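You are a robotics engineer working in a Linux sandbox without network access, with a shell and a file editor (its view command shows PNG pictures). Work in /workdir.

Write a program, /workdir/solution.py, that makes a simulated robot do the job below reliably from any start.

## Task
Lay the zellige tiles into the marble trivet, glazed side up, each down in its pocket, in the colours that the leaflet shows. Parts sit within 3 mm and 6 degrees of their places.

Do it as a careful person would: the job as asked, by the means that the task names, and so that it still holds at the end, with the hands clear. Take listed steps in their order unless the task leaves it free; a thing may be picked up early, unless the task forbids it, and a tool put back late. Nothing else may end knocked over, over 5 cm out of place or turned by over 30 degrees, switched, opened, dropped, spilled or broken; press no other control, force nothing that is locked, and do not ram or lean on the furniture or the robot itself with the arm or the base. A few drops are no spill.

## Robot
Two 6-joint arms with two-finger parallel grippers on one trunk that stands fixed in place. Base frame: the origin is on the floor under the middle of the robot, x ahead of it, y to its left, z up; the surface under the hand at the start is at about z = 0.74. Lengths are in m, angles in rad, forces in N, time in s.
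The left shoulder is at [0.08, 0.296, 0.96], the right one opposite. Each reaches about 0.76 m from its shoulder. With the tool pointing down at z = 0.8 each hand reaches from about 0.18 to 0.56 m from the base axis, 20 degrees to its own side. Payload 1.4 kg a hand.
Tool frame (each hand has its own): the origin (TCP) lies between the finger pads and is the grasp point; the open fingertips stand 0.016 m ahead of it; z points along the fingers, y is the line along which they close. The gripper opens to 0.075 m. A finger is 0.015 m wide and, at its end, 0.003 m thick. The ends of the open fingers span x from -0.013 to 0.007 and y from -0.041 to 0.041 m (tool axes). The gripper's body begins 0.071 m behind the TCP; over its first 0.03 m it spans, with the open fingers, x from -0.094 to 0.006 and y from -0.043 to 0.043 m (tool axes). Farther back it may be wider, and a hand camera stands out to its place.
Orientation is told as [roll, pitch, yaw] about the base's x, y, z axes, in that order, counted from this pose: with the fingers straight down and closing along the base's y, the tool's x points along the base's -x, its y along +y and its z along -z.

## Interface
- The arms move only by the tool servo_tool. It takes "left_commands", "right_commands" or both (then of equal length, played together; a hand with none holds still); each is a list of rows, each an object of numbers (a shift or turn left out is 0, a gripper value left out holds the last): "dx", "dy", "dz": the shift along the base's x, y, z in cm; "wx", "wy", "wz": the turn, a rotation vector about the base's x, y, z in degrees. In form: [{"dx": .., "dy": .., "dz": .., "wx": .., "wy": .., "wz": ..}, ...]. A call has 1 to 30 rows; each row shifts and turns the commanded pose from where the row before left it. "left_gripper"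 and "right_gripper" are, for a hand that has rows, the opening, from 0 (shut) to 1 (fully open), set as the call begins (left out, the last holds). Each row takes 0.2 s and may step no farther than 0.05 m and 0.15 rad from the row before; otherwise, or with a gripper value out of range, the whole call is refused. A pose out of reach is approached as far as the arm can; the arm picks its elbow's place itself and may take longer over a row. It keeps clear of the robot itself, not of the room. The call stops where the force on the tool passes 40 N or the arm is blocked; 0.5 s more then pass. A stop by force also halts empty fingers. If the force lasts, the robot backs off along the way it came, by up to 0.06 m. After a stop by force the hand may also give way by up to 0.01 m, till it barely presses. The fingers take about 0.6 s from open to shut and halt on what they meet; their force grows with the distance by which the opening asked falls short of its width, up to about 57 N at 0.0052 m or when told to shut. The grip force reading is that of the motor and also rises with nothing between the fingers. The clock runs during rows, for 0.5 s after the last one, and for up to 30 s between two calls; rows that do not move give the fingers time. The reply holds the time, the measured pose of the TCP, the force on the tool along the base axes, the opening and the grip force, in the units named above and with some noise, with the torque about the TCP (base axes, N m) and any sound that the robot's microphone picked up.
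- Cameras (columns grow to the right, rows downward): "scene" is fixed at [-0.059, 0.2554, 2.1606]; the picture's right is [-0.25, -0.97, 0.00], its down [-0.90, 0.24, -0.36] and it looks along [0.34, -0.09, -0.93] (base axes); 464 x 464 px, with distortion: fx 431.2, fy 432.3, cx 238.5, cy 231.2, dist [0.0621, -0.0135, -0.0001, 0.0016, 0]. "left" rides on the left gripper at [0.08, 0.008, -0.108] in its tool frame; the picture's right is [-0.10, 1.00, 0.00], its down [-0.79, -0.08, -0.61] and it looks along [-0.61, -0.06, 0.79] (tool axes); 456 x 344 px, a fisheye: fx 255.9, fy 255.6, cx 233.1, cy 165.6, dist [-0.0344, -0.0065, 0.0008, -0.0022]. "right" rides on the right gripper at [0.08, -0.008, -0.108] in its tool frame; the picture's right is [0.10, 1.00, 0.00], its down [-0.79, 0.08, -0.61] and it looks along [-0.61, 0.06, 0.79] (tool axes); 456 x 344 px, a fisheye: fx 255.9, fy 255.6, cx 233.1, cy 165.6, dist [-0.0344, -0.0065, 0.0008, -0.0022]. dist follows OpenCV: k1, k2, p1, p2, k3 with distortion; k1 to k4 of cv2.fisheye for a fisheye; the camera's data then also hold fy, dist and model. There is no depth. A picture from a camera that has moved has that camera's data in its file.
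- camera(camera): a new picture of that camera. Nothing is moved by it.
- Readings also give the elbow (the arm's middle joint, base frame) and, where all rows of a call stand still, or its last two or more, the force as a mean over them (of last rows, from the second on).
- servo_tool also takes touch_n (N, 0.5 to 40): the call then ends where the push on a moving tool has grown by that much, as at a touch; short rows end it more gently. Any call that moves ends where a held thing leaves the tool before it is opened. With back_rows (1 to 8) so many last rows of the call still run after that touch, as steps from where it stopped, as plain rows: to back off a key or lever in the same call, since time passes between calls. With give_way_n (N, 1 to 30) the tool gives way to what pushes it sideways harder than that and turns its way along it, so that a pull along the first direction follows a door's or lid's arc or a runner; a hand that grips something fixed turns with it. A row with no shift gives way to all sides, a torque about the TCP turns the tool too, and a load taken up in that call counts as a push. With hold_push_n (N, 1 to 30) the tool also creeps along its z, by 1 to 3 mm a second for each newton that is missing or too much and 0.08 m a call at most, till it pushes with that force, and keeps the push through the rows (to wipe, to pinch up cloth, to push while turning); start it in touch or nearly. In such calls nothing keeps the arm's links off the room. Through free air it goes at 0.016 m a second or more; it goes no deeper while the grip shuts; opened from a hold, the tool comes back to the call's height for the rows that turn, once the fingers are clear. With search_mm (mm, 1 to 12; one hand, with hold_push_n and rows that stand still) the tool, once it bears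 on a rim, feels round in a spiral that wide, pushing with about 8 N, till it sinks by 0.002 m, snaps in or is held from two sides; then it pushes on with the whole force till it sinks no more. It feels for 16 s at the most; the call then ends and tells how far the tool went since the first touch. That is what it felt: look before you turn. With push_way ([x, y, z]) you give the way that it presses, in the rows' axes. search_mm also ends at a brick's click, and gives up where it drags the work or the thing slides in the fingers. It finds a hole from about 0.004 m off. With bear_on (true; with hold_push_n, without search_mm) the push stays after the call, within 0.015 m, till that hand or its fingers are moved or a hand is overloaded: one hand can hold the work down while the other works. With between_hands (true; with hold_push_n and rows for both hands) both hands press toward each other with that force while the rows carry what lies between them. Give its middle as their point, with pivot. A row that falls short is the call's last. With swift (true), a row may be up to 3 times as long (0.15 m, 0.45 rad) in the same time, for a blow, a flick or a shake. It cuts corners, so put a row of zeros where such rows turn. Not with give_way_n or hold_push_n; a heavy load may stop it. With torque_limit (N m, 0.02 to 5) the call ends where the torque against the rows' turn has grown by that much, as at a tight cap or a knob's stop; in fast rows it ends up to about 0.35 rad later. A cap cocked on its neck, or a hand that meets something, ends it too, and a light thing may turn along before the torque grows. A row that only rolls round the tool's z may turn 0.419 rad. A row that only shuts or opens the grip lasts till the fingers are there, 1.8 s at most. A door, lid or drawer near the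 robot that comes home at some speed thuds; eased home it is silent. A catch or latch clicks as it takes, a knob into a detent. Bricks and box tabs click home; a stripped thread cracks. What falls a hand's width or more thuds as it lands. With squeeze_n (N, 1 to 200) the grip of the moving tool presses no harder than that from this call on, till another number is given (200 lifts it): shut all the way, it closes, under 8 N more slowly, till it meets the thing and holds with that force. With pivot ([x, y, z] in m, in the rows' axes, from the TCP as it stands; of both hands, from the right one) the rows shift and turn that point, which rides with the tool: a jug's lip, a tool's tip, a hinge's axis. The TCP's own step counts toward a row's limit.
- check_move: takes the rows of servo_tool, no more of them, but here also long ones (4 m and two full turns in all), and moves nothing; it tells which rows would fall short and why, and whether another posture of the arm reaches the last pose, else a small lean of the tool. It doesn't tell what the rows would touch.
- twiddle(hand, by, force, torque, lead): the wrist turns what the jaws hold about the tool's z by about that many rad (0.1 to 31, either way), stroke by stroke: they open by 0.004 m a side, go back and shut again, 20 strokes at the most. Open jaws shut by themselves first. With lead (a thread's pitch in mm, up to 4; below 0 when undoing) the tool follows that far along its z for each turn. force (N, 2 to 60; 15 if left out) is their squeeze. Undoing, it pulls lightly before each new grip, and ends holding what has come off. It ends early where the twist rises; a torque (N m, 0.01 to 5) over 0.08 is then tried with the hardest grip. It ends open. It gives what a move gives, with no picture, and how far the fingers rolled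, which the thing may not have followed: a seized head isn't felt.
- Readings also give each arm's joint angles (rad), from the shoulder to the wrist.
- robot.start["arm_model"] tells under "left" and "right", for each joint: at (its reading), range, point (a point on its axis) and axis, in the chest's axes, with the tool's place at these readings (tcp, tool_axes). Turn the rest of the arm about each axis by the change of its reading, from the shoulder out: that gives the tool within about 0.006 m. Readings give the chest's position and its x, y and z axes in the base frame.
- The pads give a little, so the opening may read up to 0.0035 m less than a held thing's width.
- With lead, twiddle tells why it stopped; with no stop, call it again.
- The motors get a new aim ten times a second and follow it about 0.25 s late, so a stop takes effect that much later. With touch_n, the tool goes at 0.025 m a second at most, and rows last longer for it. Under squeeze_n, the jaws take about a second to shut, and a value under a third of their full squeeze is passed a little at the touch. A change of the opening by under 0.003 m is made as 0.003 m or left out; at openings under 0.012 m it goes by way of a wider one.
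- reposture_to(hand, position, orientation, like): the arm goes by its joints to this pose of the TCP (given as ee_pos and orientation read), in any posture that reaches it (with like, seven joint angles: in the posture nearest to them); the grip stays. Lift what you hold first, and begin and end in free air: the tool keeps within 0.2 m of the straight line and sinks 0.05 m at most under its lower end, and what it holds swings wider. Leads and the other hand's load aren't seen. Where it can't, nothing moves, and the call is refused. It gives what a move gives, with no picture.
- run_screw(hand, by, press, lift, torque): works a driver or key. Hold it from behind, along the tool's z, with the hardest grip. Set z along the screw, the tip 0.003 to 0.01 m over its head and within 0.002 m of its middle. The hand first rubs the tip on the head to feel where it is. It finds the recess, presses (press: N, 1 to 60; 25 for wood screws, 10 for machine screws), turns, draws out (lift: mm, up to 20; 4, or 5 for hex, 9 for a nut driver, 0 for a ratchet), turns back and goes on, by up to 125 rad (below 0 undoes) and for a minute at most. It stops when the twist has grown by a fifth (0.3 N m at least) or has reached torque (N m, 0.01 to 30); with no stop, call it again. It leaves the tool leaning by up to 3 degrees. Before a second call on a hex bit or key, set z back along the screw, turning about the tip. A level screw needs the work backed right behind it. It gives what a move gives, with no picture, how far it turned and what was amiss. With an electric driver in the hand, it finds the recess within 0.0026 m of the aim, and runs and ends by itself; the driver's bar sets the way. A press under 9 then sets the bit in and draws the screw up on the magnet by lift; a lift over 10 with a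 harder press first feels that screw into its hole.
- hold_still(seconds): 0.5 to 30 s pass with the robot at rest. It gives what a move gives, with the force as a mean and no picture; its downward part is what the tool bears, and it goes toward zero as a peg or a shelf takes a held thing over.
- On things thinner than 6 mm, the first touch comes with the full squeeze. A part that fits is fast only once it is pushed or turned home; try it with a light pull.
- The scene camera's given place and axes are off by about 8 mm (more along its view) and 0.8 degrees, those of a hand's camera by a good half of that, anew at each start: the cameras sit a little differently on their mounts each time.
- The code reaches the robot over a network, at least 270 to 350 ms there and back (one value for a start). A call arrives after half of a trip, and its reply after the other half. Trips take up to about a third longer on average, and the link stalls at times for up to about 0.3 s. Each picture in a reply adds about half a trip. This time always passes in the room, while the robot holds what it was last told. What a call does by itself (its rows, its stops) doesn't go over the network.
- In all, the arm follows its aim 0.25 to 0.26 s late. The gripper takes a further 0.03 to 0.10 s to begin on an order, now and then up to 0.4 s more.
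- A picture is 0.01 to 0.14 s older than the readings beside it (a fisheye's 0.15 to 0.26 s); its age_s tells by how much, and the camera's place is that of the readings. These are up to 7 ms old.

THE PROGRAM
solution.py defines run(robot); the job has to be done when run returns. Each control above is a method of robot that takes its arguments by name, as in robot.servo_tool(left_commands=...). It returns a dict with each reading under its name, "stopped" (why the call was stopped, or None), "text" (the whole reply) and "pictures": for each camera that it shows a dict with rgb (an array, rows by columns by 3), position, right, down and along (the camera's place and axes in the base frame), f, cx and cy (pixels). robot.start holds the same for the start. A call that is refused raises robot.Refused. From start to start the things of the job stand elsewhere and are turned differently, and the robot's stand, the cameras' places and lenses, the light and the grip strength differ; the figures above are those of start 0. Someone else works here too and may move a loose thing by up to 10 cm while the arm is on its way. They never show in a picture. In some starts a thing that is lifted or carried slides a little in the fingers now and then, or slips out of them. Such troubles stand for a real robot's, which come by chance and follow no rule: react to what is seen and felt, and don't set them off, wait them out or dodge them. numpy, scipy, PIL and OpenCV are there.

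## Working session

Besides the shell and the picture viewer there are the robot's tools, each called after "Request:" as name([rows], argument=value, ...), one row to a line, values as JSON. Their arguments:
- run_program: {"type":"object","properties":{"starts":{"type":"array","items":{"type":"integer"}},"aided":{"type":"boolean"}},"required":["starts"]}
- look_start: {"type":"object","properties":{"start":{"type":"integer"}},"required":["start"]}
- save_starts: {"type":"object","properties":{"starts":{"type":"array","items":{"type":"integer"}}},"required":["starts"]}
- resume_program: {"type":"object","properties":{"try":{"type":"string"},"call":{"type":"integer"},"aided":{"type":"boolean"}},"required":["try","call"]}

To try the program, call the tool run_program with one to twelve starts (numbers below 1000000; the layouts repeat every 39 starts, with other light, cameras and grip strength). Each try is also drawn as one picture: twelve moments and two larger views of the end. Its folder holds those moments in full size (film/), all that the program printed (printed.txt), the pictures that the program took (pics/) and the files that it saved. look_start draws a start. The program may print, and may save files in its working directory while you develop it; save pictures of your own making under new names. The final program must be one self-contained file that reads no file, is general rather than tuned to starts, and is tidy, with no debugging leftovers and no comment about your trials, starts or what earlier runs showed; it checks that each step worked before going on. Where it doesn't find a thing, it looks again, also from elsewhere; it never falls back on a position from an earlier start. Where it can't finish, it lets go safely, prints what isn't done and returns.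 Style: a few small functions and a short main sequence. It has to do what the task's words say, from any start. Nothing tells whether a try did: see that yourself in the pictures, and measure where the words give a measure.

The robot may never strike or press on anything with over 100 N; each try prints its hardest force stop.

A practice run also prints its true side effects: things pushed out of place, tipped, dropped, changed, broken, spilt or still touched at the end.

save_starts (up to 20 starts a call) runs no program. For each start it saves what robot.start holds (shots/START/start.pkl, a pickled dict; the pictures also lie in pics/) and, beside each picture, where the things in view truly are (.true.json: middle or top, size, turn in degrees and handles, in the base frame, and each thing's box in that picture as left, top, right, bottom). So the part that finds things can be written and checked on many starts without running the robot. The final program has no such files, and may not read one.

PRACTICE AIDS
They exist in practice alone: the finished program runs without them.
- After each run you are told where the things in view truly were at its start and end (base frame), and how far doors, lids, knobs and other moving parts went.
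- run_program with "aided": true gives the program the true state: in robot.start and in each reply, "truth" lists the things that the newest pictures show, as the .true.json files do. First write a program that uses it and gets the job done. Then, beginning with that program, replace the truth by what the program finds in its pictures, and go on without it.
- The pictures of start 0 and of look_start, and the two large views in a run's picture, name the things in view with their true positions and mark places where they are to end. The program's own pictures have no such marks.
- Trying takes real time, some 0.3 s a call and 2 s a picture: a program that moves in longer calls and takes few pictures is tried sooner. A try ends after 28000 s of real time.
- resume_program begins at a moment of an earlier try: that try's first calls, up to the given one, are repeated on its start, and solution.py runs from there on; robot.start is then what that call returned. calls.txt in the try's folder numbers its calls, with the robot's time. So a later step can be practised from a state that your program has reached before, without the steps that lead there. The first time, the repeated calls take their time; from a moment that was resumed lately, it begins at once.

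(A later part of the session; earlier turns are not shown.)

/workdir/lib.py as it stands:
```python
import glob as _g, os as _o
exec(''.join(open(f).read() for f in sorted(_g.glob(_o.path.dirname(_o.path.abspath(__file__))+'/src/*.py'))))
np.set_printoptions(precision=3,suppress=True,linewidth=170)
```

```bash
cd /workdir && cat src/f_job.py dev.py
```

```text
# ---------------------------------------------------------------- handling one tile

def pick(grip, tile, obstacles):
    """Looks at the tile once more and takes it. Returns its pose in the tool's frame."""
    arm, planned = grip.arm, tile.pose
    gap = np.clip(grip.room(planned, obstacles) / 2, 2.5 * MM, 6 * MM)
    arm.travel(planned @ pose((0, 0, 35 * MM)) @ grip.hold, opening=grip.width + 2 * gap)
    tile.pose, _, clear = search_tile(arm.look(), tile.shape, [planned], 16,
                                      lambda T: near_to(T, (5 * MM, 5 * MM, MM), (0.2 * DEG, 0.2 * DEG, 10 * DEG)))
    if clear < 0.5 or apart(tile.pose, planned) > 12 * MM:
        raise Trouble(f"the {tile.colour} {tile.shape} is not where it was")
    arm.home_in(tile.pose @ pose((0, 0, 13 * MM)) @ grip.hold, 1.5 * MM)
    arm.home_in(tile.pose @ grip.hold, 1.5 * MM)
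    x, _, z = (inv(arm.tool) @ tile.pose)[:3, 3]
    arm.follow([], rest=6, opening=0, squeeze_n=20)
    return pose((x, 0, z), inv(grip.hold)[:3, :3])


def holds_tile(grip):
    return abs(grip.arm.opening + 0.7 * MM - grip.width) < 3 * MM


def carry(grip, tile, held, goal):
    """Brings the held tile over a goal. Returns a view from there, and the tile's pose in the tool's frame."""
    arm = grip.arm
    arm.travel(shifted(goal, z=28 * MM) @ inv(held))
    if not holds_tile(grip):
        raise Trouble(f"the {arm.name} hand does not hold its tile")
    view, tool = arm.look(), arm.tool

    def between_fingers(T):
        return step_to(held, inv(tool) @ T) / (0.6 * MM, 0.2 * MM, 0.6 * MM, 0.2 * DEG, 0.5 * DEG, 0.2 * DEG)

    T, _, clear = search_tile(view, tile.shape, [tool @ held], 10, lambda T: between_fingers)
    T = T if clear > 0.4 else tool @ held
    view.hide(apply(T, np.concatenate([lifted(1.1 * OUTLINE[tile.shape], z) for z in (0, -THICK)])))
    return view, inv(tool) @ T


def press_home(arm, tool):
    """Lowers the held tile to where it is laid and presses lightly. Returns whether it went down."""
    arm.steer(shifted(tool, z=16 * MM))
    arm.home_in(shifted(tool, z=11 * MM), 0.8 * MM)
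    arm.follow(arm.line(shifted(arm.aim, z=-16 * MM), 3 * MM), rest=2)
    if arm.tool[2, 3] > tool[2, 3] + 3.5 * MM:
        turns = np.arange(1, 21) * np.pi / 5
        circles = np.minimum(turns, 6) * MM * np.array([np.cos(turns), np.sin(turns)])
        arm.follow([shifted(arm.aim, x, y) for x, y in circles.T] + [arm.aim], rest=2)
    return arm.tool[2, 3] < tool[2, 3] + 3.5 * MM


def let_go(arm):
    arm.follow(arm.line(shifted(arm.tool, z=-MM)))
    arm.follow([], rest=3, opening=arm.opening + 7 * MM)
    arm.rise(rest=3)


# ---------------------------------------------------------------- the job

SURVEY = [(0.27, 0.46, 0.94, -10), (0.42, 0.46, 0.90, 0), (0.55, 0.46, 0.89, 18),
          (0.55, 0.14, 0.89, 18), (0.42, 0.14, 0.90, 0), (0.27, 0.14, 0.94, -10)]
HANDLES = {"small star": 23 * MM, "diamond": 28 * MM}  # from a pocket's middle to that of the marble outside it
NOTHING = np.zeros((1, 3))


def outside(trivet, point):
    """How far a point lies outside the rim of the trivet."""
    return -cv2.pointPolygonTest(np.float32(RIM), apply(inv(trivet), point)[:2].tolist(), True)


class Job:
    def __init__(self, robot):
        self.arms = [Arm(robot, "left"), Arm(robot, "right")]
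        self.grips = {shape: [Grip(arm, *hold, lean) for arm in self.arms for hold in holds for lean in LEANS]
                      for shape, holds in HOLDS.items()}
        self.pockets, self.tiles, self.doubted = all_pockets(), [], []
        self.trivet = self.trivet_at_first = self.carried = None
        self.troubles = 0

    def use(self, arm):
        for other in self.arms:
            if other is not arm:
                other.park()
        return arm

    def empty(self, kind=None):
        return [pocket for pocket in self.pockets if not pocket.filled and kind in (None, pocket.kind)]

    def to_do(self):
        return [pocket for pocket in self.empty() if self.puts(pocket)]

    def laid_points(self):
        return np.concatenate([NOTHING] + [top_points(p.shape, self.trivet @ p.seat) for p in self.pockets if p.filled])

    def obstacles(self, but=None):
        rim = apply(self.trivet, polygon_edges(lifted(RIM), 4 * MM)[:, 0])
        return np.concatenate([rim, self.laid_points()] + [top_points(t.shape, t.pose) for t in self.tiles if t is not but])

    def takes(self, tile):
        return options(self.grips[tile.shape], tile.shape, tile.pose, self.obstacles(tile))

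    def puts(self, pocket, trivet=None):
        seat = (self.trivet if trivet is None else trivet) @ pocket.seat
        return options([grip for grip in self.grips[pocket.shape] if grip.firm], pocket.shape, seat, self.laid_points())

    # ------------------------------------------------------------ looking

    def get_bearings(self):
        """Finds the trivet, and on it the errors of both arms."""
        for arm in self.arms:
            arm.reset(arm.parked)
        for x, arm in itertools.product((0.38, 0.45, 0.3), self.arms):
            self.use(arm).travel(tool_pose((x, 0.1 * arm.side, 0.94), -20 * DEG * arm.side, 10 * DEG))
            trivet, share = find_trivet(arm.look(), self.pockets)
            if share > 0.75:
                self.trivet = calibrate({arm: study_trivet(self.use(arm), trivet) for arm in self.arms}, trivet)
                self.trivet_at_first = self.trivet
                return
        raise Trouble("the trivet was not found")

    def survey(self):
        """Looks over the whole worktop, after each trouble from other places, for the trivet and the tiles."""
        views, aside = [], (0, 0.035, -0.035)[self.troubles % 3]
        for arm in self.arms:
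            for x, y, z, lean in SURVEY:
                self.use(arm).travel(tool_pose((x, y * arm.side + aside, z), 0, lean * DEG), rest=5, opening=14 * MM)
                views.append(arm.look())
        self.locate_trivet(best_views(views, self.trivet[:3, 3]))
        self.check_laid(views)
        self.find_tiles(views)

    def locate_trivet(self, views):
        T, share = fit_trivet(views, self.trivet, self.pockets, (8, 5, 3, 2.5))
        if share < 0.5:
            guesses = [guess @ level((0, 0, 0), turn) for guess in trivet_guesses(views[0]) for turn in (0, np.pi)]
            T, share = best_fit(fit_trivet(views, guess, self.pockets, (8, 5, 3, 2.5)) for guess in guesses)
        if share < 0.45:
            raise Trouble("the trivet was not found again")
        self.trivet = level((*T[:2, 3], TRIVET_Z), yaw_of(T))

    def trivet_in(self, view):
        """The trivet's pose as one view shows it, which leaves out the errors of that arm."""
        T, share = fit_trivet([view], self.trivet, self.pockets, (6, 4, 2.5, 2), near_to(self.trivet, 0.5 * MM, 0.05 * DEG))
        if share < 0.45:
            raise Trouble("the trivet is not where it was")
        return T

    def check_laid(self, views):
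        seen = {view: self.trivet_in(view) for view in best_views(views, self.trivet[:3, 3], 4)}
        for pocket in self.pockets:
            pocket.filled = pocket.filled and min(offset_in(view, pocket, T) for view, T in seen.items()) < 2.5 * MM

    def find_tiles(self, views):
        """Takes as loose tiles the likeliest finds of each kind, as many as there are empty pockets."""
        finds = []
        for colour, spots in glaze_spots(views).items():
            laid = [self.trivet @ p.seat for p in self.pockets if p.filled and p.colour == colour]
            for spot in [s for s in spots if s[0] < 0.72 and all(apart(pose(s), T) > 20 * MM for T in laid)][:24]:
                tile, sure = identify(best_views(views, spot), colour, spot)
                doubts = sum(t.colour == colour and apart(t.pose, pose(spot)) < 20 * MM for t in self.doubted)
                finds.append((sure * 0.6 ** (doubts + (colour == "black" and outside(self.trivet, spot) < 0)), tile))
        self.tiles = []
        for sure, tile in sorted(finds, key=first, reverse=True):
            wanted = sure > 0.1 and len(self.empty(tile.kind)) > sum(t.kind == tile.kind for t in self.tiles)
            if wanted and all(apart(tile.pose, t.pose) > 25 * MM for t in self.tiles):
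                self.tiles.append(tile)

    def study(self, tile):
        """Looks closely at a tile that seemed loose; it may turn out to be laid."""
        arm, tool = slanting_view(self.arms, tile.pose[:3, 3])
        self.use(arm).travel(tool, opening=FULL_OPENING)
        T, clear = tilted_fit(arm.look(), tile)
        sunk = outside(self.trivet, T[:3, 3]) < 0 and T[2, 3] < TRIVET_Z + 5 * MM
        if clear < 0.45 or sunk or apart(T, tile.pose) > 25 * MM:
            self.doubted.append(tile)
            raise Trouble(f"the {tile.colour} {tile.shape} is not where it seemed to be")
        tile.pose, tile.studied = T, True
        for pocket in self.empty(tile.kind):
            miss = inv(self.trivet @ pocket.seat) @ tile.pose
            if np.hypot(*miss[:2, 3]) < 6 * MM and miss[2, 3] < 3.5 * MM and tilt_of(miss) < 5 * DEG:
                pocket.filled = True
                self.tiles.remove(tile)

    # ------------------------------------------------------------ moving tiles

    def take(self, grip, tile, T):
        tile.pose = T
        held = pick(grip, tile, self.obstacles(tile))
        self.carried = grip, tile, held
        self.tiles.remove(tile)

    def lay(self, seat, pocket):
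        """Lays the carried tile into a pocket and sees that it lies in it."""
        grip, tile, held = self.carried
        local = inv(self.trivet) @ seat
        for _ in range(3):
            view, held = carry(grip, tile, held, seat)
            if press_home(grip.arm, self.trivet_in(view) @ local @ inv(held)):
                break
        else:
            raise Trouble(f"the {pocket.name} does not go down into its pocket")
        self.carried = None
        let_go(grip.arm)
        view = grip.arm.look()
        pocket.filled = offset_in(view, pocket, self.trivet_in(view)) < 2.5 * MM
        if not pocket.filled:
            raise Trouble(f"the {pocket.name} does not lie in its pocket")

    def set_down(self, spot):
        """Leaves the carried tile level on the table."""
        grip, tile, held = self.carried
        _, held = carry(grip, tile, held, spot)
        grip.arm.steer(shifted(spot, z=8 * MM) @ inv(held))
        grip.arm.steer(shifted(spot, z=-3 * MM) @ inv(held))
        T = grip.arm.tool @ held
        tile.pose, self.carried = level((*T[:2, 3], spot[2, 3]), yaw_of(T)), None
        self.tiles.append(tile)
        let_go(grip.arm)

    def free_spots(self, tile):
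        """Poses on the table before the trivet at which a tile would lie well clear of everything."""
        obstacles, middle = self.obstacles(tile), self.trivet[1, 3]
        for x, y in itertools.product((0.31, 0.27, 0.23), np.arange(-0.32, 0.4, 0.08)):
            if abs(y - middle) < 0.4 and np.hypot(*(obstacles[:, :2] - (x, y)).T).min() > 60 * MM and outside(self.trivet, (x, y, 0)) > 0:
                yield from (level((x, y, TABLE_Z + THICK), yaw) for yaw in np.arange(0, SYMMETRY[tile.shape] - 0.01, 22.5 * DEG))

    def detour(self, tile, takes):
        """The best move of a tile to a free spot, from where it can then be laid."""
        puts = [self.puts(pocket) for pocket in self.empty(tile.kind)]
        grips, moves = set(takes).union(*puts), []
        for spot in self.free_spots(tile):
            there = options(grips, tile.shape, spot, NOTHING)
            cost, grip, start, end = cheapest(takes, there)
            if grip:
                moves.append((cost + min(cheapest(there, put)[0] for put in puts), grip, start, end))
        if not moves:
            raise Trouble(f"the {tile.colour} {tile.shape} cannot be moved")
        return min(moves, key=first)

    def set_aside(self, tile):
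        _, grip, start, end = self.detour(tile, self.takes(tile))
        self.use(grip.arm)
        self.take(grip, tile, start)
        self.set_down(end)

    def advance(self, kind):
        """Takes one step toward filling the pockets of a kind."""
        strays = [tile for tile in self.tiles if outside(self.trivet, tile.pose[:3, 3]) < 0]
        tiles = strays or [tile for tile in self.tiles if tile.kind == kind]
        unknown = [tile for tile in tiles if not tile.studied]
        if not tiles:
            raise Trouble(f"no loose {kind[1]} {kind[0]} was found")
        if unknown:
            return self.study(max(unknown, key=lambda tile: tile.pose[1, 3]))
        if strays:
            return self.set_aside(strays[0])
        pockets = [pocket for pocket in self.to_do() if pocket.kind == kind]
        puts = [self.puts(pocket) for pocket in pockets]
        moves = [[cheapest(takes, put) for put in puts] for takes in map(self.takes, tiles)]
        pairs = zip(*linear_sum_assignment([[move[0] for move in row] for row in moves]))
        i, k = min(pairs, key=lambda pair: moves[pair[0]][pair[1]][0])
        _, grip, start, seat = moves[i][k]
        if not grip:
            return self.set_aside(tiles[i])
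        self.use(grip.arm)
        self.take(grip, tiles[i], start)
        self.lay(seat, pockets[k])

    # ------------------------------------------------------------ bringing the trivet within reach

    def lean_needed(self, trivet):
        """The most that a hand has to lean for any of the farthest pockets."""
        far = sorted(self.empty(), key=lambda p: -(trivet @ p.seat)[0, 3])[:4]
        return max(min((grip.lean for grip in self.puts(pocket, trivet)), default=np.pi) for pocket in far)

    def pinch(self, arm, motion):
        """A pose in which the arm holds the marble between an empty pocket and the rim, as far to its side as can be."""
        seats = [self.trivet @ p.seat @ pose((HANDLES[p.shape], 0, -PROUD - 6 * MM)) for p in self.empty()
                 if p.shape == "small star" or p.colour == "yellow" and abs(p.seat[0, 3]) < MM]
        seat = max(seats, key=lambda T: arm.side * np.sin(yaw_of(T)))
        for lean in LEANS:
            tool = tips_at(seat[:3, 3], yaw_of(seat) - arm.side * np.pi / 2, lean)
            if can_work(arm, tool) and can_work(arm, motion @ tool):
                return tool
        raise Trouble("the trivet cannot be taken hold of")

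    def slide_trivet(self, goal):
        """Both hands take some of the trivet's weight and slide it."""
        start, step = self.trivet, step_to(self.trivet, goal)
        holds = {arm: self.pinch(arm, goal @ inv(start)) for arm in self.arms}
        self.use(None)
        for arm, tool in holds.items():
            arm.travel(shifted(tool, z=20 * MM), opening=40 * MM)
            arm.home_in(shifted(tool, z=10 * MM), 1.5 * MM)
            arm.home_in(tool, 1.5 * MM)
            arm.follow([], rest=5, opening=0, squeeze_n=200)
        way = [pose((0, 0, 7 * MM))] + [shifted(stepped(start, s * step), z=14 * MM) @ inv(start) for s in np.linspace(0, 1, 10)]
        play({arm: [motion @ arm.aim for motion in way] for arm in self.arms}, rest=3)
        play({arm: arm.line(arm.tool, 1)[-1:] for arm in self.arms}, rest=2)
        play({arm: [] for arm in self.arms}, rest=3, opening=32 * MM)
        left, right = (arm.tool @ inv(holds[arm]) @ start for arm in self.arms)
        self.trivet = stepped(left, step_to(left, right) / 2)
        for arm in self.arms:
            arm.rise(0.85, rest=4)
        self.locate_trivet([arm.look() for arm in self.arms])

    def bring_within_reach(self):
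        """Slides the trivet a little nearer if its far pockets are out of reach."""
        if self.lean_needed(self.trivet) <= 34 * DEG:
            return
        goals = [(self.lean_needed(goal) + 0.2 * abs(turn), goal) for turn in np.array([0, 11, -11, 22, -22]) * DEG
                 for goal in [stepped(self.trivet_at_first, np.array([-43 * MM, 0, 0, 0, 0, turn]))]
                 if not turn or all(outside(goal, tile.pose[:3, 3]) > 60 * MM for tile in self.tiles)]
        goal = min(goals, key=first)[1]
        for _ in range(3):
            if np.abs(step_to(self.trivet, goal) / ([6 * MM] * 3 + [3 * DEG] * 3)).max() < 1:
                break
            self.slide_trivet(goal)

    # ------------------------------------------------------------ the whole

    def recover(self):
        """Puts down what is still held, and brings both hands up and clear."""
        if self.carried and holds_tile(self.carried[0]):
            grip, tile, _ = self.carried
            self.set_down(self.detour(tile, {grip: (0, None)})[3])
        self.carried = None
        for arm in self.arms:
            if apply(arm.tool, TIP)[2] < TRAVEL_Z - 15 * MM:
                let_go(arm)
        for arm in self.arms:
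            arm.rise(0.85, rest=2)
            arm.reset(arm.tool)

    def work(self):
        """Lays what is still to be laid, and checks the whole afterwards."""
        if self.troubles:
            self.recover()
        if self.trivet is None:
            self.get_bearings()
        self.survey()
        if len(self.empty()) == len(self.pockets):
            self.bring_within_reach()
        for _ in range(120):
            if not self.to_do():
                self.survey()
            if not self.to_do():
                break
            self.advance(self.to_do()[0].kind)


def run(robot):
    job = Job(robot)
    while job.troubles < 14:
        try:
            job.work()
            break
        except Trouble as trouble:
            print("Looking again:", trouble)
            job.troubles += 1
    job.use(None)
    print("Not laid:", ", ".join(pocket.name for pocket in job.empty()) or "nothing")


# ================= development hooks
import pickle, time, traceback, sys
np.set_printoptions(precision=1, suppress=True, linewidth=200)
U = np.array([1e3] * 3 + [1 / DEG] * 3)
LOG, VIEWS, STATE = [], [], {'calls': 0, 'troubles': 0, 'truth': None, 't': 0}
MAX_TROUBLES = 5
_out = open('trace.txt', 'w')
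def say(*a): print(*a, file=_out, flush=True)
def wrapfn(owner, name, after=None, before=None):
    f = owner[name] if isinstance(owner, dict) else getattr(owner, name)
    def g(*a, **k):
        c = before(*a, **k) if before else None
        r = f(*a, **k)
        if after: after(r, c, *a, **k)
        return r
    owner.__setitem__(name, g) if isinstance(owner, dict) else setattr(owner, name, g)
def _look(v, c, arm):
    v.index = len(VIEWS); v.truth = STATE['truth']
    lens = dict(v.lens); lens['rgb'] = cv2.imencode('.png', np.asarray(v.lens['rgb']))[1]
    VIEWS.append(dict(lens=lens, camera=v.camera, tool=arm.tool, opening=arm.opening, white=arm.white, side=arm.side, reading=arm.reading,
                      truth=STATE['truth'], t=STATE['t'], call=STATE['calls'], who=sys._getframe(2).f_code.co_name))
wrapfn(Arm, 'look', _look)
def P(T): return f"{T[:3,3]*1e3} y{yaw_of(T)/DEG:.0f} t{tilt_of(T)/DEG:.0f}"
def vs_truth(view, shape, T):
    c = apply(T, (0, 0, -.0085)); ts = [t for t in view.truth or [] if shape in t['name'] and np.linalg.norm(c - t['centre']) < .03]
    return f" err{(c - ts[0]['centre'])*1e3} tilt {tilt_of(T)/DEG:.0f}/{ts[0]['tilt']}" if ts else ''
def _fit(r, c, view, shape, guesses, *a, **k):
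    who = sys._getframe(2).f_code.co_name; T = guesses[0]
    if who in ('pick', 'carry') or who == 'offset_in' and sys._getframe(3).f_code.co_name == 'lay':
        LOG.append(dict(kind=who, view=view.index, shape=shape, guess=T, T=r[0], share=r[2]))
        say(f'    {who} v{view.index} {r[2]:.2f}', step_to(T, r[0]) * U, vs_truth(view, shape, r[0]))
wrapfn(globals(), 'search_tile', _fit)
def _tf(r, c, view, tile):
    LOG.append(dict(kind='study', view=view.index, shape=tile.shape, colour=tile.colour, guess=tile.pose, T=r[0], share=r[1]))
    say(f'  study v{view.index} {tile.colour} {tile.shape} {r[1]:.2f} {P(r[0])}', vs_truth(view, tile.shape, r[0]))
wrapfn(globals(), 'tilted_fit', _tf)
def _ft(r, c, views, T, pockets, *a, **k):
    if sys._getframe(2).f_code.co_name in ('trivet_in', 'locate_trivet'):
        LOG.append(dict(kind='trivet', views=[v.index for v in views], guess=T, T=r[0], share=r[1], filled=[p.filled for p in pockets]))
        say(f'    trivet {r[1]:.2f}', step_to(T, r[0]) * U)
wrapfn(globals(), 'fit_trivet', _ft)
def _ph(r, c, arm, tool): say('    press', r, step_to(tool, arm.tool) * U, 'F', np.array(arm.reply[arm.name + '_contact_force']), f'w{arm.opening*1e3:.1f}', 'WIGGLED' * (STATE['rows'] > 15))
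wrapfn(globals(), 'press_home', _ph)
wrapfn(Job, 'take', lambda r, c, job, grip, tile, T: say(f'    width {grip.arm.opening*1e3:.1f}'),
       lambda job, grip, tile, T: say(f"t={STATE['t']:.0f} call {STATE['calls']} {grip.arm.name} lean {grip.lean/DEG:.0f} w{grip.width*1e3:.0f} {tile.colour} {tile.shape} {P(T)}"))
wrapfn(Job, 'lay', None, lambda job, seat, pocket: say('    ->', pocket.name, P(seat)))
wrapfn(Job, 'set_down', None, lambda job, spot: say('    -> table', P(spot)))
def _sv(r, c, job):
    LOG.append(dict(kind='survey', views=list(range(c, len(VIEWS))), trivet=job.trivet, filled=[p.filled for p in job.pockets], tiles=[vars(t).copy() for t in job.tiles]))
    say('survey: loose', len(job.tiles), 'laid', 19 - len(job.empty()), 'trivet', P(job.trivet), 'call', STATE['calls'], f'v{c}')
    for t in job.tiles: say('      ', *t.kind[::-1], P(t.pose))
wrapfn(Job, 'survey', _sv, lambda job, *a, **k: len(VIEWS))
wrapfn(Job, 'slide_trivet', lambda r, c, job, goal: say('slid', P(c), '->', P(job.trivet), 'goal', P(goal)), lambda job, goal: job.trivet)
wrapfn(Job, 'get_bearings', lambda r, c, job: say('bearings', P(job.trivet), [np.r_[a.errors[:6] / DEG, a.errors[6:9] * 1e3, a.errors[9:] / DEG] for a in job.arms]))
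_T = Trouble.__init__
def _ti(self, *a):
    _T(self, *a); say('!! TROUBLE', *a, 'call', STATE['calls']); STATE['troubles'] += 1
    if STATE['troubles'] > MAX_TROUBLES: raise RuntimeError('too many troubles')
Trouble.__init__ = _ti
MOVES = []
_play = play
def play(paths, rest=0, opening=None, **options):
    try: _play(paths, rest, opening, **options)
    finally:
        f = sys._getframe(1); who = []
        while f and len(who) < 5: who.append(f.f_code.co_name); f = f.f_back
        for arm, path in paths.items():
            r = arm.reply
            MOVES.append(dict(call=STATE['calls'], side=arm.side, n=len(path), rest=rest, aim=arm.aim, tool=arm.tool, told=arm.told, reading=arm.reading, who=who, t=r['time'], goal=STATE.get('goal'),
                              force=r[arm.name + '_contact_force'], w=arm.opening, q=r[arm.name + '_joint angles'], text=r['text'], options=options))
wrapfn(Arm, 'steer', None, lambda arm, T, *a, **k: STATE.__setitem__('goal', T))
class Counted:
    def __init__(s, r): s._r = r; s.start = r.start; s.Refused = r.Refused
    def __getattr__(s, n):
        f = getattr(s._r, n)
        def g(**k):
            STATE['calls'] += 1; r = f(**k)
            STATE['rows'] = len(k.get('left_commands', k.get('right_commands', [])))
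            if n == 'camera': STATE['truth'] = r.get('truth')
            STATE['t'] = r.get('time', STATE['t'])
            return r
        return g
_run = run
def run(robot):
    try: _run(Counted(robot))
    except Exception: say(traceback.format_exc()); print(traceback.format_exc()[-200:])
    finally: pickle.dump((LOG, VIEWS), open('log.pkl', 'wb')); pickle.dump(MOVES, open('moves.pkl', 'wb'))
```

```bash
cd /workdir && cat exp1.py off.py plan1.py && ls runs | tail -30 && nproc && free -g
```

```text
def _exp(robot):
    job = Job(robot); job.get_bearings()
    Wt = [t for v in VIEWS for t in v['truth'] if 'trivet' in t['name']][0]
    Wt = level(np.array(Wt['centre']) + (0, 0, .01), Wt['yaw'] * DEG); Wt = Wt @ level((0, 0, 0), np.pi * round((yaw_of(job.trivet) - yaw_of(Wt)) / np.pi)); G = job.trivet @ inv(Wt)
    L, R = job.arms
    for arm, x, y, z, head, lean, n in [(R, .444, -.463, .765, -30, 10, 3), (R, .444, -.463, .765, -30, 10, 6), (R, .295, -.275, .757, 0, 0, 3), (R, .533, -.44, .765, -90, 20, 3), (L, .533, .5, .765, 88, 27, 3), (L, .533, .5, .765, 88, 27, 6), (L, .468, .383, .765, 0, 20, 3), (L, .278, .362, .757, 60, 30, 3)]:
        T = tips_at(apply(G, (x, y, z)), head * DEG, lean * DEG)
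        job.use(arm).travel(shifted(T, z=35 * MM), opening=0, rest=3)
        arm.home_in(shifted(T, z=10 * MM), 9 * MM)
        say('above', step_to(T, arm.tool) * U, 'aim', step_to(T, arm.aim) * U)
        for k in range(3):
            t0 = arm.reply['time']; arm.follow([], rest=5, hold_push_n=n, push_way=[0, 0, -1])
            say('  push', n, step_to(T, arm.tool) * U, arm.reply[arm.name + '_contact_force'], f"{arm.reply['time'] - t0:.1f}s", arm.reply['text'].split('time')[0][-150:] if k == 0 else '')
        arm.told = arm.reading
        arm.rise(rest=3); say('  up', step_to(arm.aim, arm.tool) * U)
    for arm, x, y, head, lean in [(R, .526, -.074, 69, 10), (R, .526, -.074, 69, 20), (L, .543, -.03, -56, 27), (L, .54, .492, 88, 27)]:
        T = tips_at((x, y, .79), head * DEG, lean * DEG)
        job.use(arm).travel(shifted(T, z=28 * MM))
        for dz in (16, 11, 11, 11, 11):
            arm.steer(shifted(T, z=dz * MM)); say('steer', step_to(shifted(T, z=dz * MM), arm.tool) * U, 'aim', step_to(arm.tool, arm.aim) * U, 'q', np.array(arm.reply[arm.name + '_joint angles']) / DEG, round(joints_for(arm.side, arm.told)[0][2], 2))
        for k in range(3):
            arm.follow(arm.line(shifted(arm.aim, z=-5 * MM), 3 * MM), rest=2); say('  down', step_to(T, arm.tool) * U)
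_run = _exp
from lib import *
import pickle
U=np.array([1e3]*3+[1/DEG]*3)
np.set_printoptions(precision=1,suppress=True,linewidth=200)
def load(run):
    return pickle.load(open(f'runs/{run}/log.pkl','rb'))
def mkview(d):
    v=View(d['lens'],d['white']); v.camera=d['camera']; v.reading=d['reading']; v.opening=d['opening']; hide_hand(v,d['tool'],d['opening']); v.d=d; return v
def P(T): return f"{T[:3,3]*1e3} y{yaw_of(T)/DEG:.0f} t{tilt_of(T)/DEG:.0f}"
def crop(v,shape,Ts,size=70,k=4,img=None,gain=1):
    c=v.pixels(Ts[0][:3,3]); img=v.lens['rgb'] if img is None else img
    M=np.array([[k,0,k*(size/2-c[0])],[0,k,k*(size/2-c[1])]]); im=cv2.warpAffine(np.clip(np.float32(img)*gain,0,255).astype(np.uint8),M,(size*k,size*k),flags=cv2.INTER_CUBIC)
    if im.ndim==2: im=np.dstack([im]*3)
    for T,col in zip(Ts,[(255,255,255),(255,0,255),(0,255,255)]):
        for p in (v.pixels(apply(T,silhouette(shape,T,v)[:,0]))-c+size/2)*k: cv2.circle(im,(int(round(p[0])),int(round(p[1]))),1,col,-1)
    return im
def sheet(ims,n,f='v/a.png'):
    ims=list(ims); ims+=[ims[0]*0]*(-len(ims)%n); cv2.imwrite(f,np.vstack([np.hstack(ims[i:i+n]) for i in range(0,len(ims),n)])[...,::-1])
_load=load
def load(run):
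    L,V=_load(run)
    for d in V:
        if d['lens']['rgb'].ndim!=3: d['lens']['rgb']=cv2.imdecode(d['lens']['rgb'],1)
    return L,V
DATA=['016_start28']+[f'017_start{s}' for s in (0,11,14,21,30,31,37,38)]
def true_trivet(d):
    t=[t for t in d['truth'] if 'trivet' in t['name']][0]; return level(np.array(t['centre'])+(0,0,.01),t['yaw']*DEG)
def crop(v,shape,Ts,size=130,k=2,gain=1,foot=True):
    c=v.pixels(apply(Ts[0],(0,0,-.006))); img=np.float32(v.lens['rgb'])*gain
    M=np.array([[k,0,k*(size/2-c[0])],[0,k,k*(size/2-c[1])]]); im=cv2.warpAffine(np.clip(img,0,255).astype(np.uint8),M,(size*k,size*k),flags=cv2.INTER_CUBIC)
    for T,col in zip(Ts,[(0,255,255),(255,0,255),(255,255,255)]):
        for p in (v.pixels(apply(T,lines_in_sight(v,shape,T,foot)[:,0]))-c+size/2)*k: cv2.circle(im,(int(round(p[0])),int(round(p[1]))),k//3,col,-1)
    return im
from off import *
import time
S=pickle.load(open('surv.pkl','rb'))
class R: 
    start=pickle.load(open('shots/0/start.pkl','rb')); Refused=Exception
for run,ds in S.items():
    job=Job(R); vs=[mkview(d) for d in ds]; job.trivet=job.trivet_at_first=true_trivet(ds[0]); t=time.time()
    job.locate_trivet(best_views(vs,job.trivet[:3,3])); job.check_laid(vs); job.find_tiles(vs); t1=time.time()
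    log=[]
    def slide(goal): job.trivet=goal; log.append(f'SLIDE{yaw_of(inv(job.trivet_at_first)@goal)/DEG:.0f}')
    job.slide_trivet=slide; job.use=lambda a:a
    def st(tile): slanting_view(job.arms,tile.pose[:3,3]); tile.studied=True
    job.study=st
    def take(g,tile,T): job.carried=g,tile; job.tiles.remove(tile); log.append(f'{g.arm.name[0]}{g.lean/DEG:.0f}'+'s'*(abs(g.width-.0435)<1e-4))
    job.take=take
    def lay(seat,p): p.filled=True
    def sd(spot): job.carried[1].pose=spot; job.tiles.append(job.carried[1]); log[-1]+=f'>({spot[0,3]:.2f},{spot[1,3]:.2f})'
    job.lay=lay; job.set_down=sd; n=len(job.tiles)
    job.bring_within_reach()
    try:
        for _ in range(70):
            if job.to_do(): job.advance(job.to_do()[0].kind)
    except Trouble as e: log.append(str(e))
    print(run,n,f'{t1-t:.0f}s {time.time()-t1:.0f}s',*log,len(job.empty()),flush=True)
015_start11
015_start14
015_start21
015_start24
015_start28
015_start30
015_start31
015_start37
015_start38
015_start6
016_start28
017_start0
017_start11
017_start14
017_start21
017_start30
017_start31
017_start37
017_start38
018_start3
019_start10
019_start11
019_start14
019_start21
019_start25
019_start28
019_start31
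019_start37
020_start3
021_start3
2
               total        used        free      shared  buff/cache   available
Mem:               3           0           3           0           0           3
Swap:              0           0           0
```

```bash
cd /workdir && cat runs/020_start3/trace.txt | cut -c1-170 | head -170
```

```text
bearings [506.6  23.1 760. ] y101 t0 [array([-1.3,  0.5,  0.6, -1.2,  1.4, -2.3, -2. , -0.2,  2. ,  0.3, -0.9]), array([-1.3,  0.6,  1.1,  1.5,  0.7,  0.7,  2. ,  0.2, -1
    trivet 0.86 [ 0.7  0.  -0.9  0.  -0.4  0.1]
    trivet 1.00 [ 1.6  0.5  0.5 -0.  -0.   0. ]
    trivet 0.99 [-0.  -0.2 -0.2  0.   0.  -0.1]
    trivet 1.00 [-1.1  0.6 -0.3 -0.   0.   0.1]
    trivet 0.98 [-2.8  0.1 -0.5  0.1  0.1 -0.1]
survey: loose 19 laid 0 trivet [507.3  23.2 760. ] y101 t0 call 68 v13
       blue petal [273.7 354.6 760. ] y70 t0
       yellow diamond [540.3 389.6 760.3] y91 t0
       blue petal [ 280.5 -274.4  759.8] y113 t0
       yellow diamond [ 430.8 -466.5  759.8] y4 t0
       black diamond [ 524.1 -343.2  760.4] y92 t0
       black diamond [425.9 276.2 760. ] y150 t0
       yellow diamond [ 455.1 -246.9  759.8] y92 t0
       blue petal [ 453.7 -342.6  760.1] y86 t0
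       red large star [474.2 373.4 759.9] y30 t0
       black diamond [ 382.7 -389.9  759.8] y94 t0
       red small star [ 387.3 -215.3  760. ] y-4 t0
       green petal [536.9 295.7 760.6] y86 t0
       blue petal [406.3 510.6 760.5] y132 t0
       yellow diamond [371.1 417.5 760.1] y30 t0
       green petal [ 523.  -443.7  760.2] y87 t0
       green petal [ 526.4 -248.3  760.3] y89 t0
       green petal [541.7 493.1 760.3] y86 t0
       black diamond [486.8 467.3 760.1] y94 t0
       red small star [ 344.2 -474.9  759.9] y1 t0
  study v25 red large star 0.65 [472.7 376.5 765.8] y30 t0  err[ 4.7 -6.5  1.3] tilt 0/0
t=218 call 71 left lean 20 w50 red large star [472.7 376.5 765.8] y-15 t0
    pick v26 0.75 [-2.4  0.9  0.2  0.  -0.  -0.3]  err[ 2.3 -5.6  1.5] tilt 0/0
    width 47.1
    -> red large star at 0 degrees [507.3  23.2 769.5] y-34 t0
    carry v27 0.67 [ 0.3 -0.1  0.4  0.   0.  -0. ]  err[-4.5 -7.9  0.7] tilt 0/0
    trivet 0.97 [-0.4 -1.3  0.6  0.  -0.  -0.1]
    press True [-0.5  1.1 -0.5  0.1  0.3  0.1] F [-0.7 -0.2  5.6] w47.1 
    trivet 0.94 [ 1.1 -0.   2.  -0.1 -0.   0.1]
    offset_in v28 0.82 [-1.7  0.1 -0.  -0.  -0.  -0.4]  err[-3.3 -5.8  2. ] tilt 0/0
  study v29 blue petal 0.90 [405.1 514.3 767.1] y133 t0  err[ 6.1 -2.7  2.6] tilt 0/0
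  study v30 blue petal 0.83 [279.3 360.8 756.3] y69 t0  err[ 1.3 -1.2 -0.2] tilt 0/0
  study v31 blue petal 0.86 [ 282.3 -277.9  754.4] y112 t0  err[-12.7  -2.9  -2.1] tilt 0/0
  study v32 blue petal 0.87 [ 451.1 -343.7  761.9] y86 t0  err[-13.9  -3.7  -2.6] tilt 0/0
t=304 call 106 right lean 10 w30 blue petal [ 282.3 -277.9  754.4] y-68 t0
    pick v33 0.91 [ 1.1  2.6  0.5 -0.  -0.   2.2]  err[-11.6  -0.3  -1.6] tilt 0/0
    width 29.4
    -> blue petal at 112.5 degrees [453.9 -12.2 769.5] y34 t0
    carry v34 0.80 [-0.2 -0.1  0.3  0.2 -0.2 -0. ]  err[-4.5 -5.7 -2.1] tilt 1/1
    trivet 0.95 [-2.3  0.6  0.1  0.   0.   0.1]
    press True [-0.8  0.  -3.   0.1 -0.2  0.4] F [-0.4 -0.8  7.2] w29.4 
    trivet 0.91 [-2.   0.8  1.3  0.  -0.   0. ]
    offset_in v35 0.92 [-1.4 -0.7 -0.  -0.   0.  -1. ]  err[-6.4 -6.1  1.2] tilt 0/0
t=352 call 127 left lean 10 w30 blue petal [405.1 514.3 767.1] y-47 t0
    pick v36 0.93 [-2.6 -0.1 -0.3  0.   0.  -0.5]  err[ 3.6 -2.8  2.3] tilt 0/0
    width 29.4
    -> blue petal at 22.5 degrees [471.9  76.5 769.5] y-56 t0
    carry v37 0.83 [ 0.3 -0.5  0.4  0.1  0.   0. ]  err[-3.1 -5.1 -0.1] tilt 0/0
    trivet 0.95 [-0.6 -0.1  0.2  0.  -0.  -0. ]
    press True [ 0.3  1.2 -1.5  0.4  0.3  0.1] F [ 1.8 -1.4 11. ] w29.4 
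    trivet 0.92 [ 0.3  0.5  1.4 -0.  -0.1  0. ]
    offset_in v38 0.91 [-0.1  0.8  0.  -0.   0.   0.1]  err[-2.  -4.3  1.3] tilt 0/0
t=394 call 150 left lean 27 w30 blue petal [279.3 360.8 756.3] y69 t0
    pick v39 0.84 [-0.3  0.1  0.1 -0.   0.   0.5]  err[ 1.  -1.1 -0.2] tilt 0/0
    width 29.4
    -> blue petal at 202.5 degrees [542.7 -30.2 769.5] y-56 t0
    carry v40 0.82 [-0.1  0.1  0.1 -0.1 -0.1  0. ]  err[ -3.2 -10.4   1. ] tilt 1/1
    trivet 0.86 [-0.7 -2.5  2.1 -0.  -0.1 -0.1]
    press True [-2.4  0.9  2.6 -0.3  0.6 -0.4] F [-6.5  4.3 11.3] w29.4 
    trivet 0.82 [ 1.3 -0.3  2.7 -0.1 -0.1 -0. ]
    offset_in v41 0.62 [-0.8  0.5  0.   0.   0.  -0.7]  err[-1.9 -7.9 -0.2] tilt 0/12
t=452 call 174 right lean 34 w30 blue petal [ 451.1 -343.7  761.9] y-94 t0
    pick v42 0.87 [ 2.9 -0.2 -0.   0.  -0.  -0.2]  err[-10.9  -3.9  -2.6] tilt 0/0
    width 29.1
    -> blue petal at 292.5 degrees [560.6  58.6 769.5] y34 t0
    carry v43 0.54 [ 0.5  0.4  1.4 -0.   0.  -0. ]  err[-2.  -5.9 -1.4] tilt 0/1
    trivet 0.82 [-1.4  1.5  0.5 -0.  -0.   0.1]
    press True [ 0.3 -1.8  1.7 -0.3  0.3 -0. ] F [-2.  -1.7  6.8] w29.1 
    trivet 0.76 [-1.   1.5  2.2  0.  -0.1  0.1]
    offset_in v44 0.86 [-0.6 -1.  -0.  -0.   0.  -1.9]  err[-3.1 -6.9  2.3] tilt 0/0
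  study v45 green petal 0.83 [539.8 492.5 768. ] y88 t0  err[ 6.8 -7.5  3.5] tilt 0/0
  study v46 green petal 0.82 [534.  292.8 767.1] y85 t0  err[ 1.  -7.2  2.6] tilt 0/0
  study v47 green petal 0.84 [ 523.2 -247.1  761.3] y87 t0  err[-9.8 -7.1 -3.2] tilt 0/0
  study v48 green petal 0.84 [ 520.7 -444.1  760.2] y87 t0 
t=531 call 206 right lean 10 w30 green petal [ 520.7 -444.1  760.2] y-93 t0
    pick v49 0.86 [ 1.5 -1.8  1.2 -0.   0.  -0.9] 
    width 29.4
    -> green petal at 67.5 degrees [444.5  35.8 769.5] y-11 t0
    carry v50 0.72 [ 0.1  0.   0.3 -0.  -0.2 -0. ]  err[-2.1 -5.3 -3. ] tilt 1/0
    trivet 0.93 [-0.5  1.7  0.6  0.1  0.  -0.1]
    press True [-0.6 -0.9 -1.6 -0.   0.1  0.1] F [3.7 3.7 1.4] w29.4 
    trivet 0.87 [ 0.5  1.1  1.6  0.1 -0.  -0.1]
    offset_in v51 0.90 [-1.5  0.2 -0.  -0.  -0.  -0.4]  err[-2.4 -4.7  1.6] tilt 0/0
t=571 call 225 right lean 10 w30 green petal [ 523.2 -247.1  761.3] y87 t0
    pick v52 0.86 [ 1.5 -0.9 -0.2 -0.  -0.   1.3]  err[-8.4 -8.  -3.3] tilt 0/0
    width 29.4
    -> green petal at 157.5 degrees [494.6 -39.6 769.5] y79 t0
    carry v53 0.61 [ 0.1  0.3  0.3 -0.   0.  -0. ]  err[-2.5 -6.5 -5.5] tilt 0/1
    trivet 0.83 [ 0.3 -1.8  0.2 -0.  -0.  -0. ]
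    press True [ 0.6  0.1 -3.6  0.1 -0.3 -0.3] F [-0.5  0.3  8.3] w29.4 
    trivet 0.79 [-0.1 -0.2  2.  -0.  -0.   0. ]
    offset_in v54 0.87 [ 0.2 -1.1 -0.  -0.  -0.  -1.1]  err[-4.3 -6.8  2. ] tilt 0/0
t=618 call 247 left lean 10 w30 green petal [534.  292.8 767.1] y85 t0
    pick v55 0.89 [ 0.6 -1.6 -0.7 -0.   0.   0.5]  err[ 1.7 -8.8  1.9] tilt 0/0
    width 29.4
    -> green petal at 337.5 degrees [519.9  85.9 769.5] y-101 t0
    carry v56 0.81 [-0.  -0.3  0.3 -0.   0.  -0. ]  err[-2.9 -7.1  0.6] tilt 0/0
    trivet 0.87 [-1.2 -1.5  0.5 -0.  -0.  -0.1]
    press True [ 0.9  2.8 -0.3  1.  -0.3 -0. ] F [ 4.6 -2.6  7.8] w29.4 WIGGLED
    trivet 0.83 [ 0.2  0.8  1.3 -0.  -0.   0.1]
    offset_in v57 0.88 [ 0.2  0.5  0.   0.  -0.   0.6]  err[-1.7 -4.8  1.3] tilt 0/0
t=669 call 271 left lean 27 w30 green petal [539.8 492.5 768. ] y88 t0
    pick v58 0.86 [-1.7  2.8 -0.7 -0.  -0.   1.3]  err[ 5.1 -4.7  2.8] tilt 0/0
!! TROUBLE something is in the way of the left hand call 281
    trivet 0.71 [ 0.4  0.5  0.   0.  -0.7  0.1]
    trivet 0.84 [ 0.3  0.3  0.5  0.  -0.  -0. ]
    trivet 0.92 [ 0.7 -0.3  0.6 -0.  -0.  -0. ]
    trivet 0.83 [-2.8 -0.4 -0.3  0.   0.  -0.1]
    trivet 0.89 [-2.2 -1.3 -0.6  0.  -0.  -0. ]
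survey: loose 11 laid 8 trivet [507.7  23.6 760. ] y101 t0 call 314 v59
       yellow diamond [541.1 388.8 760.1] y93 t0
       black diamond [484.3 473.8 759.9] y95 t0
       yellow diamond [ 455.7 -246.9  759.8] y93 t0
       yellow diamond [ 430.  -466.   759.8] y3 t0
       black diamond [ 523.4 -344.   760.2] y92 t0
       yellow diamond [370.4 417.9 760.2] y32 t0
       black diamond [428.7 276.5 760.4] y152 t0
       black diamond [ 385.  -386.4  760. ] y93 t0
       red small star [ 387.9 -215.5  760.1] y41 t0
       green petal [543.7 492.5 760.5] y91 t0
       red small star [ 338.8 -470.3  760. ] y0 t0
  study v71 green petal 0.87 [539.6 492.8 767.7] y87 t0  err[ 6.6 -7.2  3.2] tilt 0/0
t=780 call 317 left lean 27 w30 green petal [539.6 492.8 767.7] y87 t0
    pick v72 0.86 [-0.7  0.1 -0.3  0.  -0.   1.5]  err[ 6.  -7.1  2.9] tilt 0/0
    width 29.4
    -> green petal at 247.5 degrees [570.4  11.  769.5] y-11 t0
    carry v73 0.86 [ 1.4 -0.2  2.4 -0.  -0.2  0. ]  err[-0.8 -8.1 -0. ] tilt 0/1
    trivet 0.82 [ 0.4 -0.8  1.3 -0.  -0.1 -0. ]
    press True [-0.1 -0.9  0.9 -0.2 -0.3 -0.2] F [-5.9  4.4  0.4] w29.4 
    trivet 0.77 [ 0.7 -1.3  2.7 -0.  -0.1 -0. ]
    offset_in v74 0.86 [-0.9  0.7 -0.   0.   0.   1.7]  err[-2.8 -8.6  2.8] tilt 0/0
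  study v75 yellow diamond 0.83 [372.1 422.6 764.3] y29 t0  err[ 6.1 -2.4 -0.2] tilt 0/0
  study v76 yellow diamond 0.83 [535.8 391.5 767.6] y91 t0  err[ 2.8 -8.5  3.1] tilt 0/0
  study v77 yellow diamond 0.87 [ 454.1 -244.2  761.4] y91 t0  err[-10.9  -4.2  -3.1] tilt 0/0
  study v78 yellow diamond 0.90 [ 432.4 -466.5  757.7] y2 t0  err[-11.6  -3.5  -6.8] tilt 0/0
t=859 call 348 left lean 10 w29 yellow diamond [372.1 422.6 764.3] y29 t0
    pick v79 0.83 [-3.3 -0.3  0.   0.  -0.   1.5]  err[ 2.8 -2.8 -0.1] tilt 0/0
    width 28.2
    -> yellow diamond at 0 degrees [488.6 120.8 769.5] y-79 t0
    carry v80 0.84 [-0.3  0.3 -0.1 -0.1 -0.1  0. ]  err[-1.2 -8.  -1.7] tilt 0/0
    trivet 0.87 [-1.4 -1.4  0.2 -0.   0.  -0.1]
    press True [ 1.   0.5 -1.3 -0.2 -0.1 -0. ] F [-3.3  2.   0.4] w28.2 
    trivet 0.82 [-1.  -1.6  1.2  0.  -0.  -0.1]
    offset_in v81 0.85 [-0.6  0.3 -0.   0.  -0.  -0.7]  err[-1.9 -7.5  1.2] tilt 0/0
t=903 call 369 right lean 10 w29 yellow diamond [ 454.1 -244.2  761.4] y-89 t0
    pick v82 0.93 [ 2.1  0.3 -0.9  0.   0.   1.5]  err[-8.9 -3.9 -4. ] tilt 0/0
    width 28.2
    -> yellow diamond at 90 degrees [410.6   4.5 769.5] y11 t0
    carry v83 0.82 [ 0.3  0.3  0.5  0.1 -0.1  0. ]  err[-2.6 -5.4 -2.5] tilt 0/1
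    trivet 0.79 [-2.3 -1.5 -0.1  0.   0.  -0. ]
    press True [ 0.7  0.1 -3.2  0.  -0.3  0.2] F [-0.2 -0.4  8.1] w28.2 
    trivet 0.73 [-1.9 -0.6  1.1 -0.  -0.   0. ]
    offset_in v84 0.89 [-2.1 -1.3 -0.   0.  -0.   0.1]  err[-5.5 -6.5  1. ] tilt 0/0
!! TROUBLE the yellow diamond at 90 degrees does not lie in its pocket call 390
    trivet 0.76 [-1.1 -0.6 -0.9 -0.  -0.6  0. ]
    trivet 0.90 [ 1.3  0.1  1.1  0.  -0.  -0. ]
    trivet 0.87 [-0.5  0.4 -0.6 -0.  -0.   0.1]
    trivet 0.77 [-0.4  0.  -0.4  0.  -0.  -0. ]
    trivet 0.75 [-3.2  1.  -0.6  0.   0.  -0.1]
survey: loose 9 laid 10 trivet [506.6  23.  760. ] y101 t0 call 421 v85
       yellow diamond [411.6   0.8 760. ] y12 t0
       black diamond [428.  277.9 760.3] y152 t0
       yellow diamond [541.  391.5 760. ] y94 t0
       yellow diamond [ 431.1 -466.   760.2] y4 t0
```

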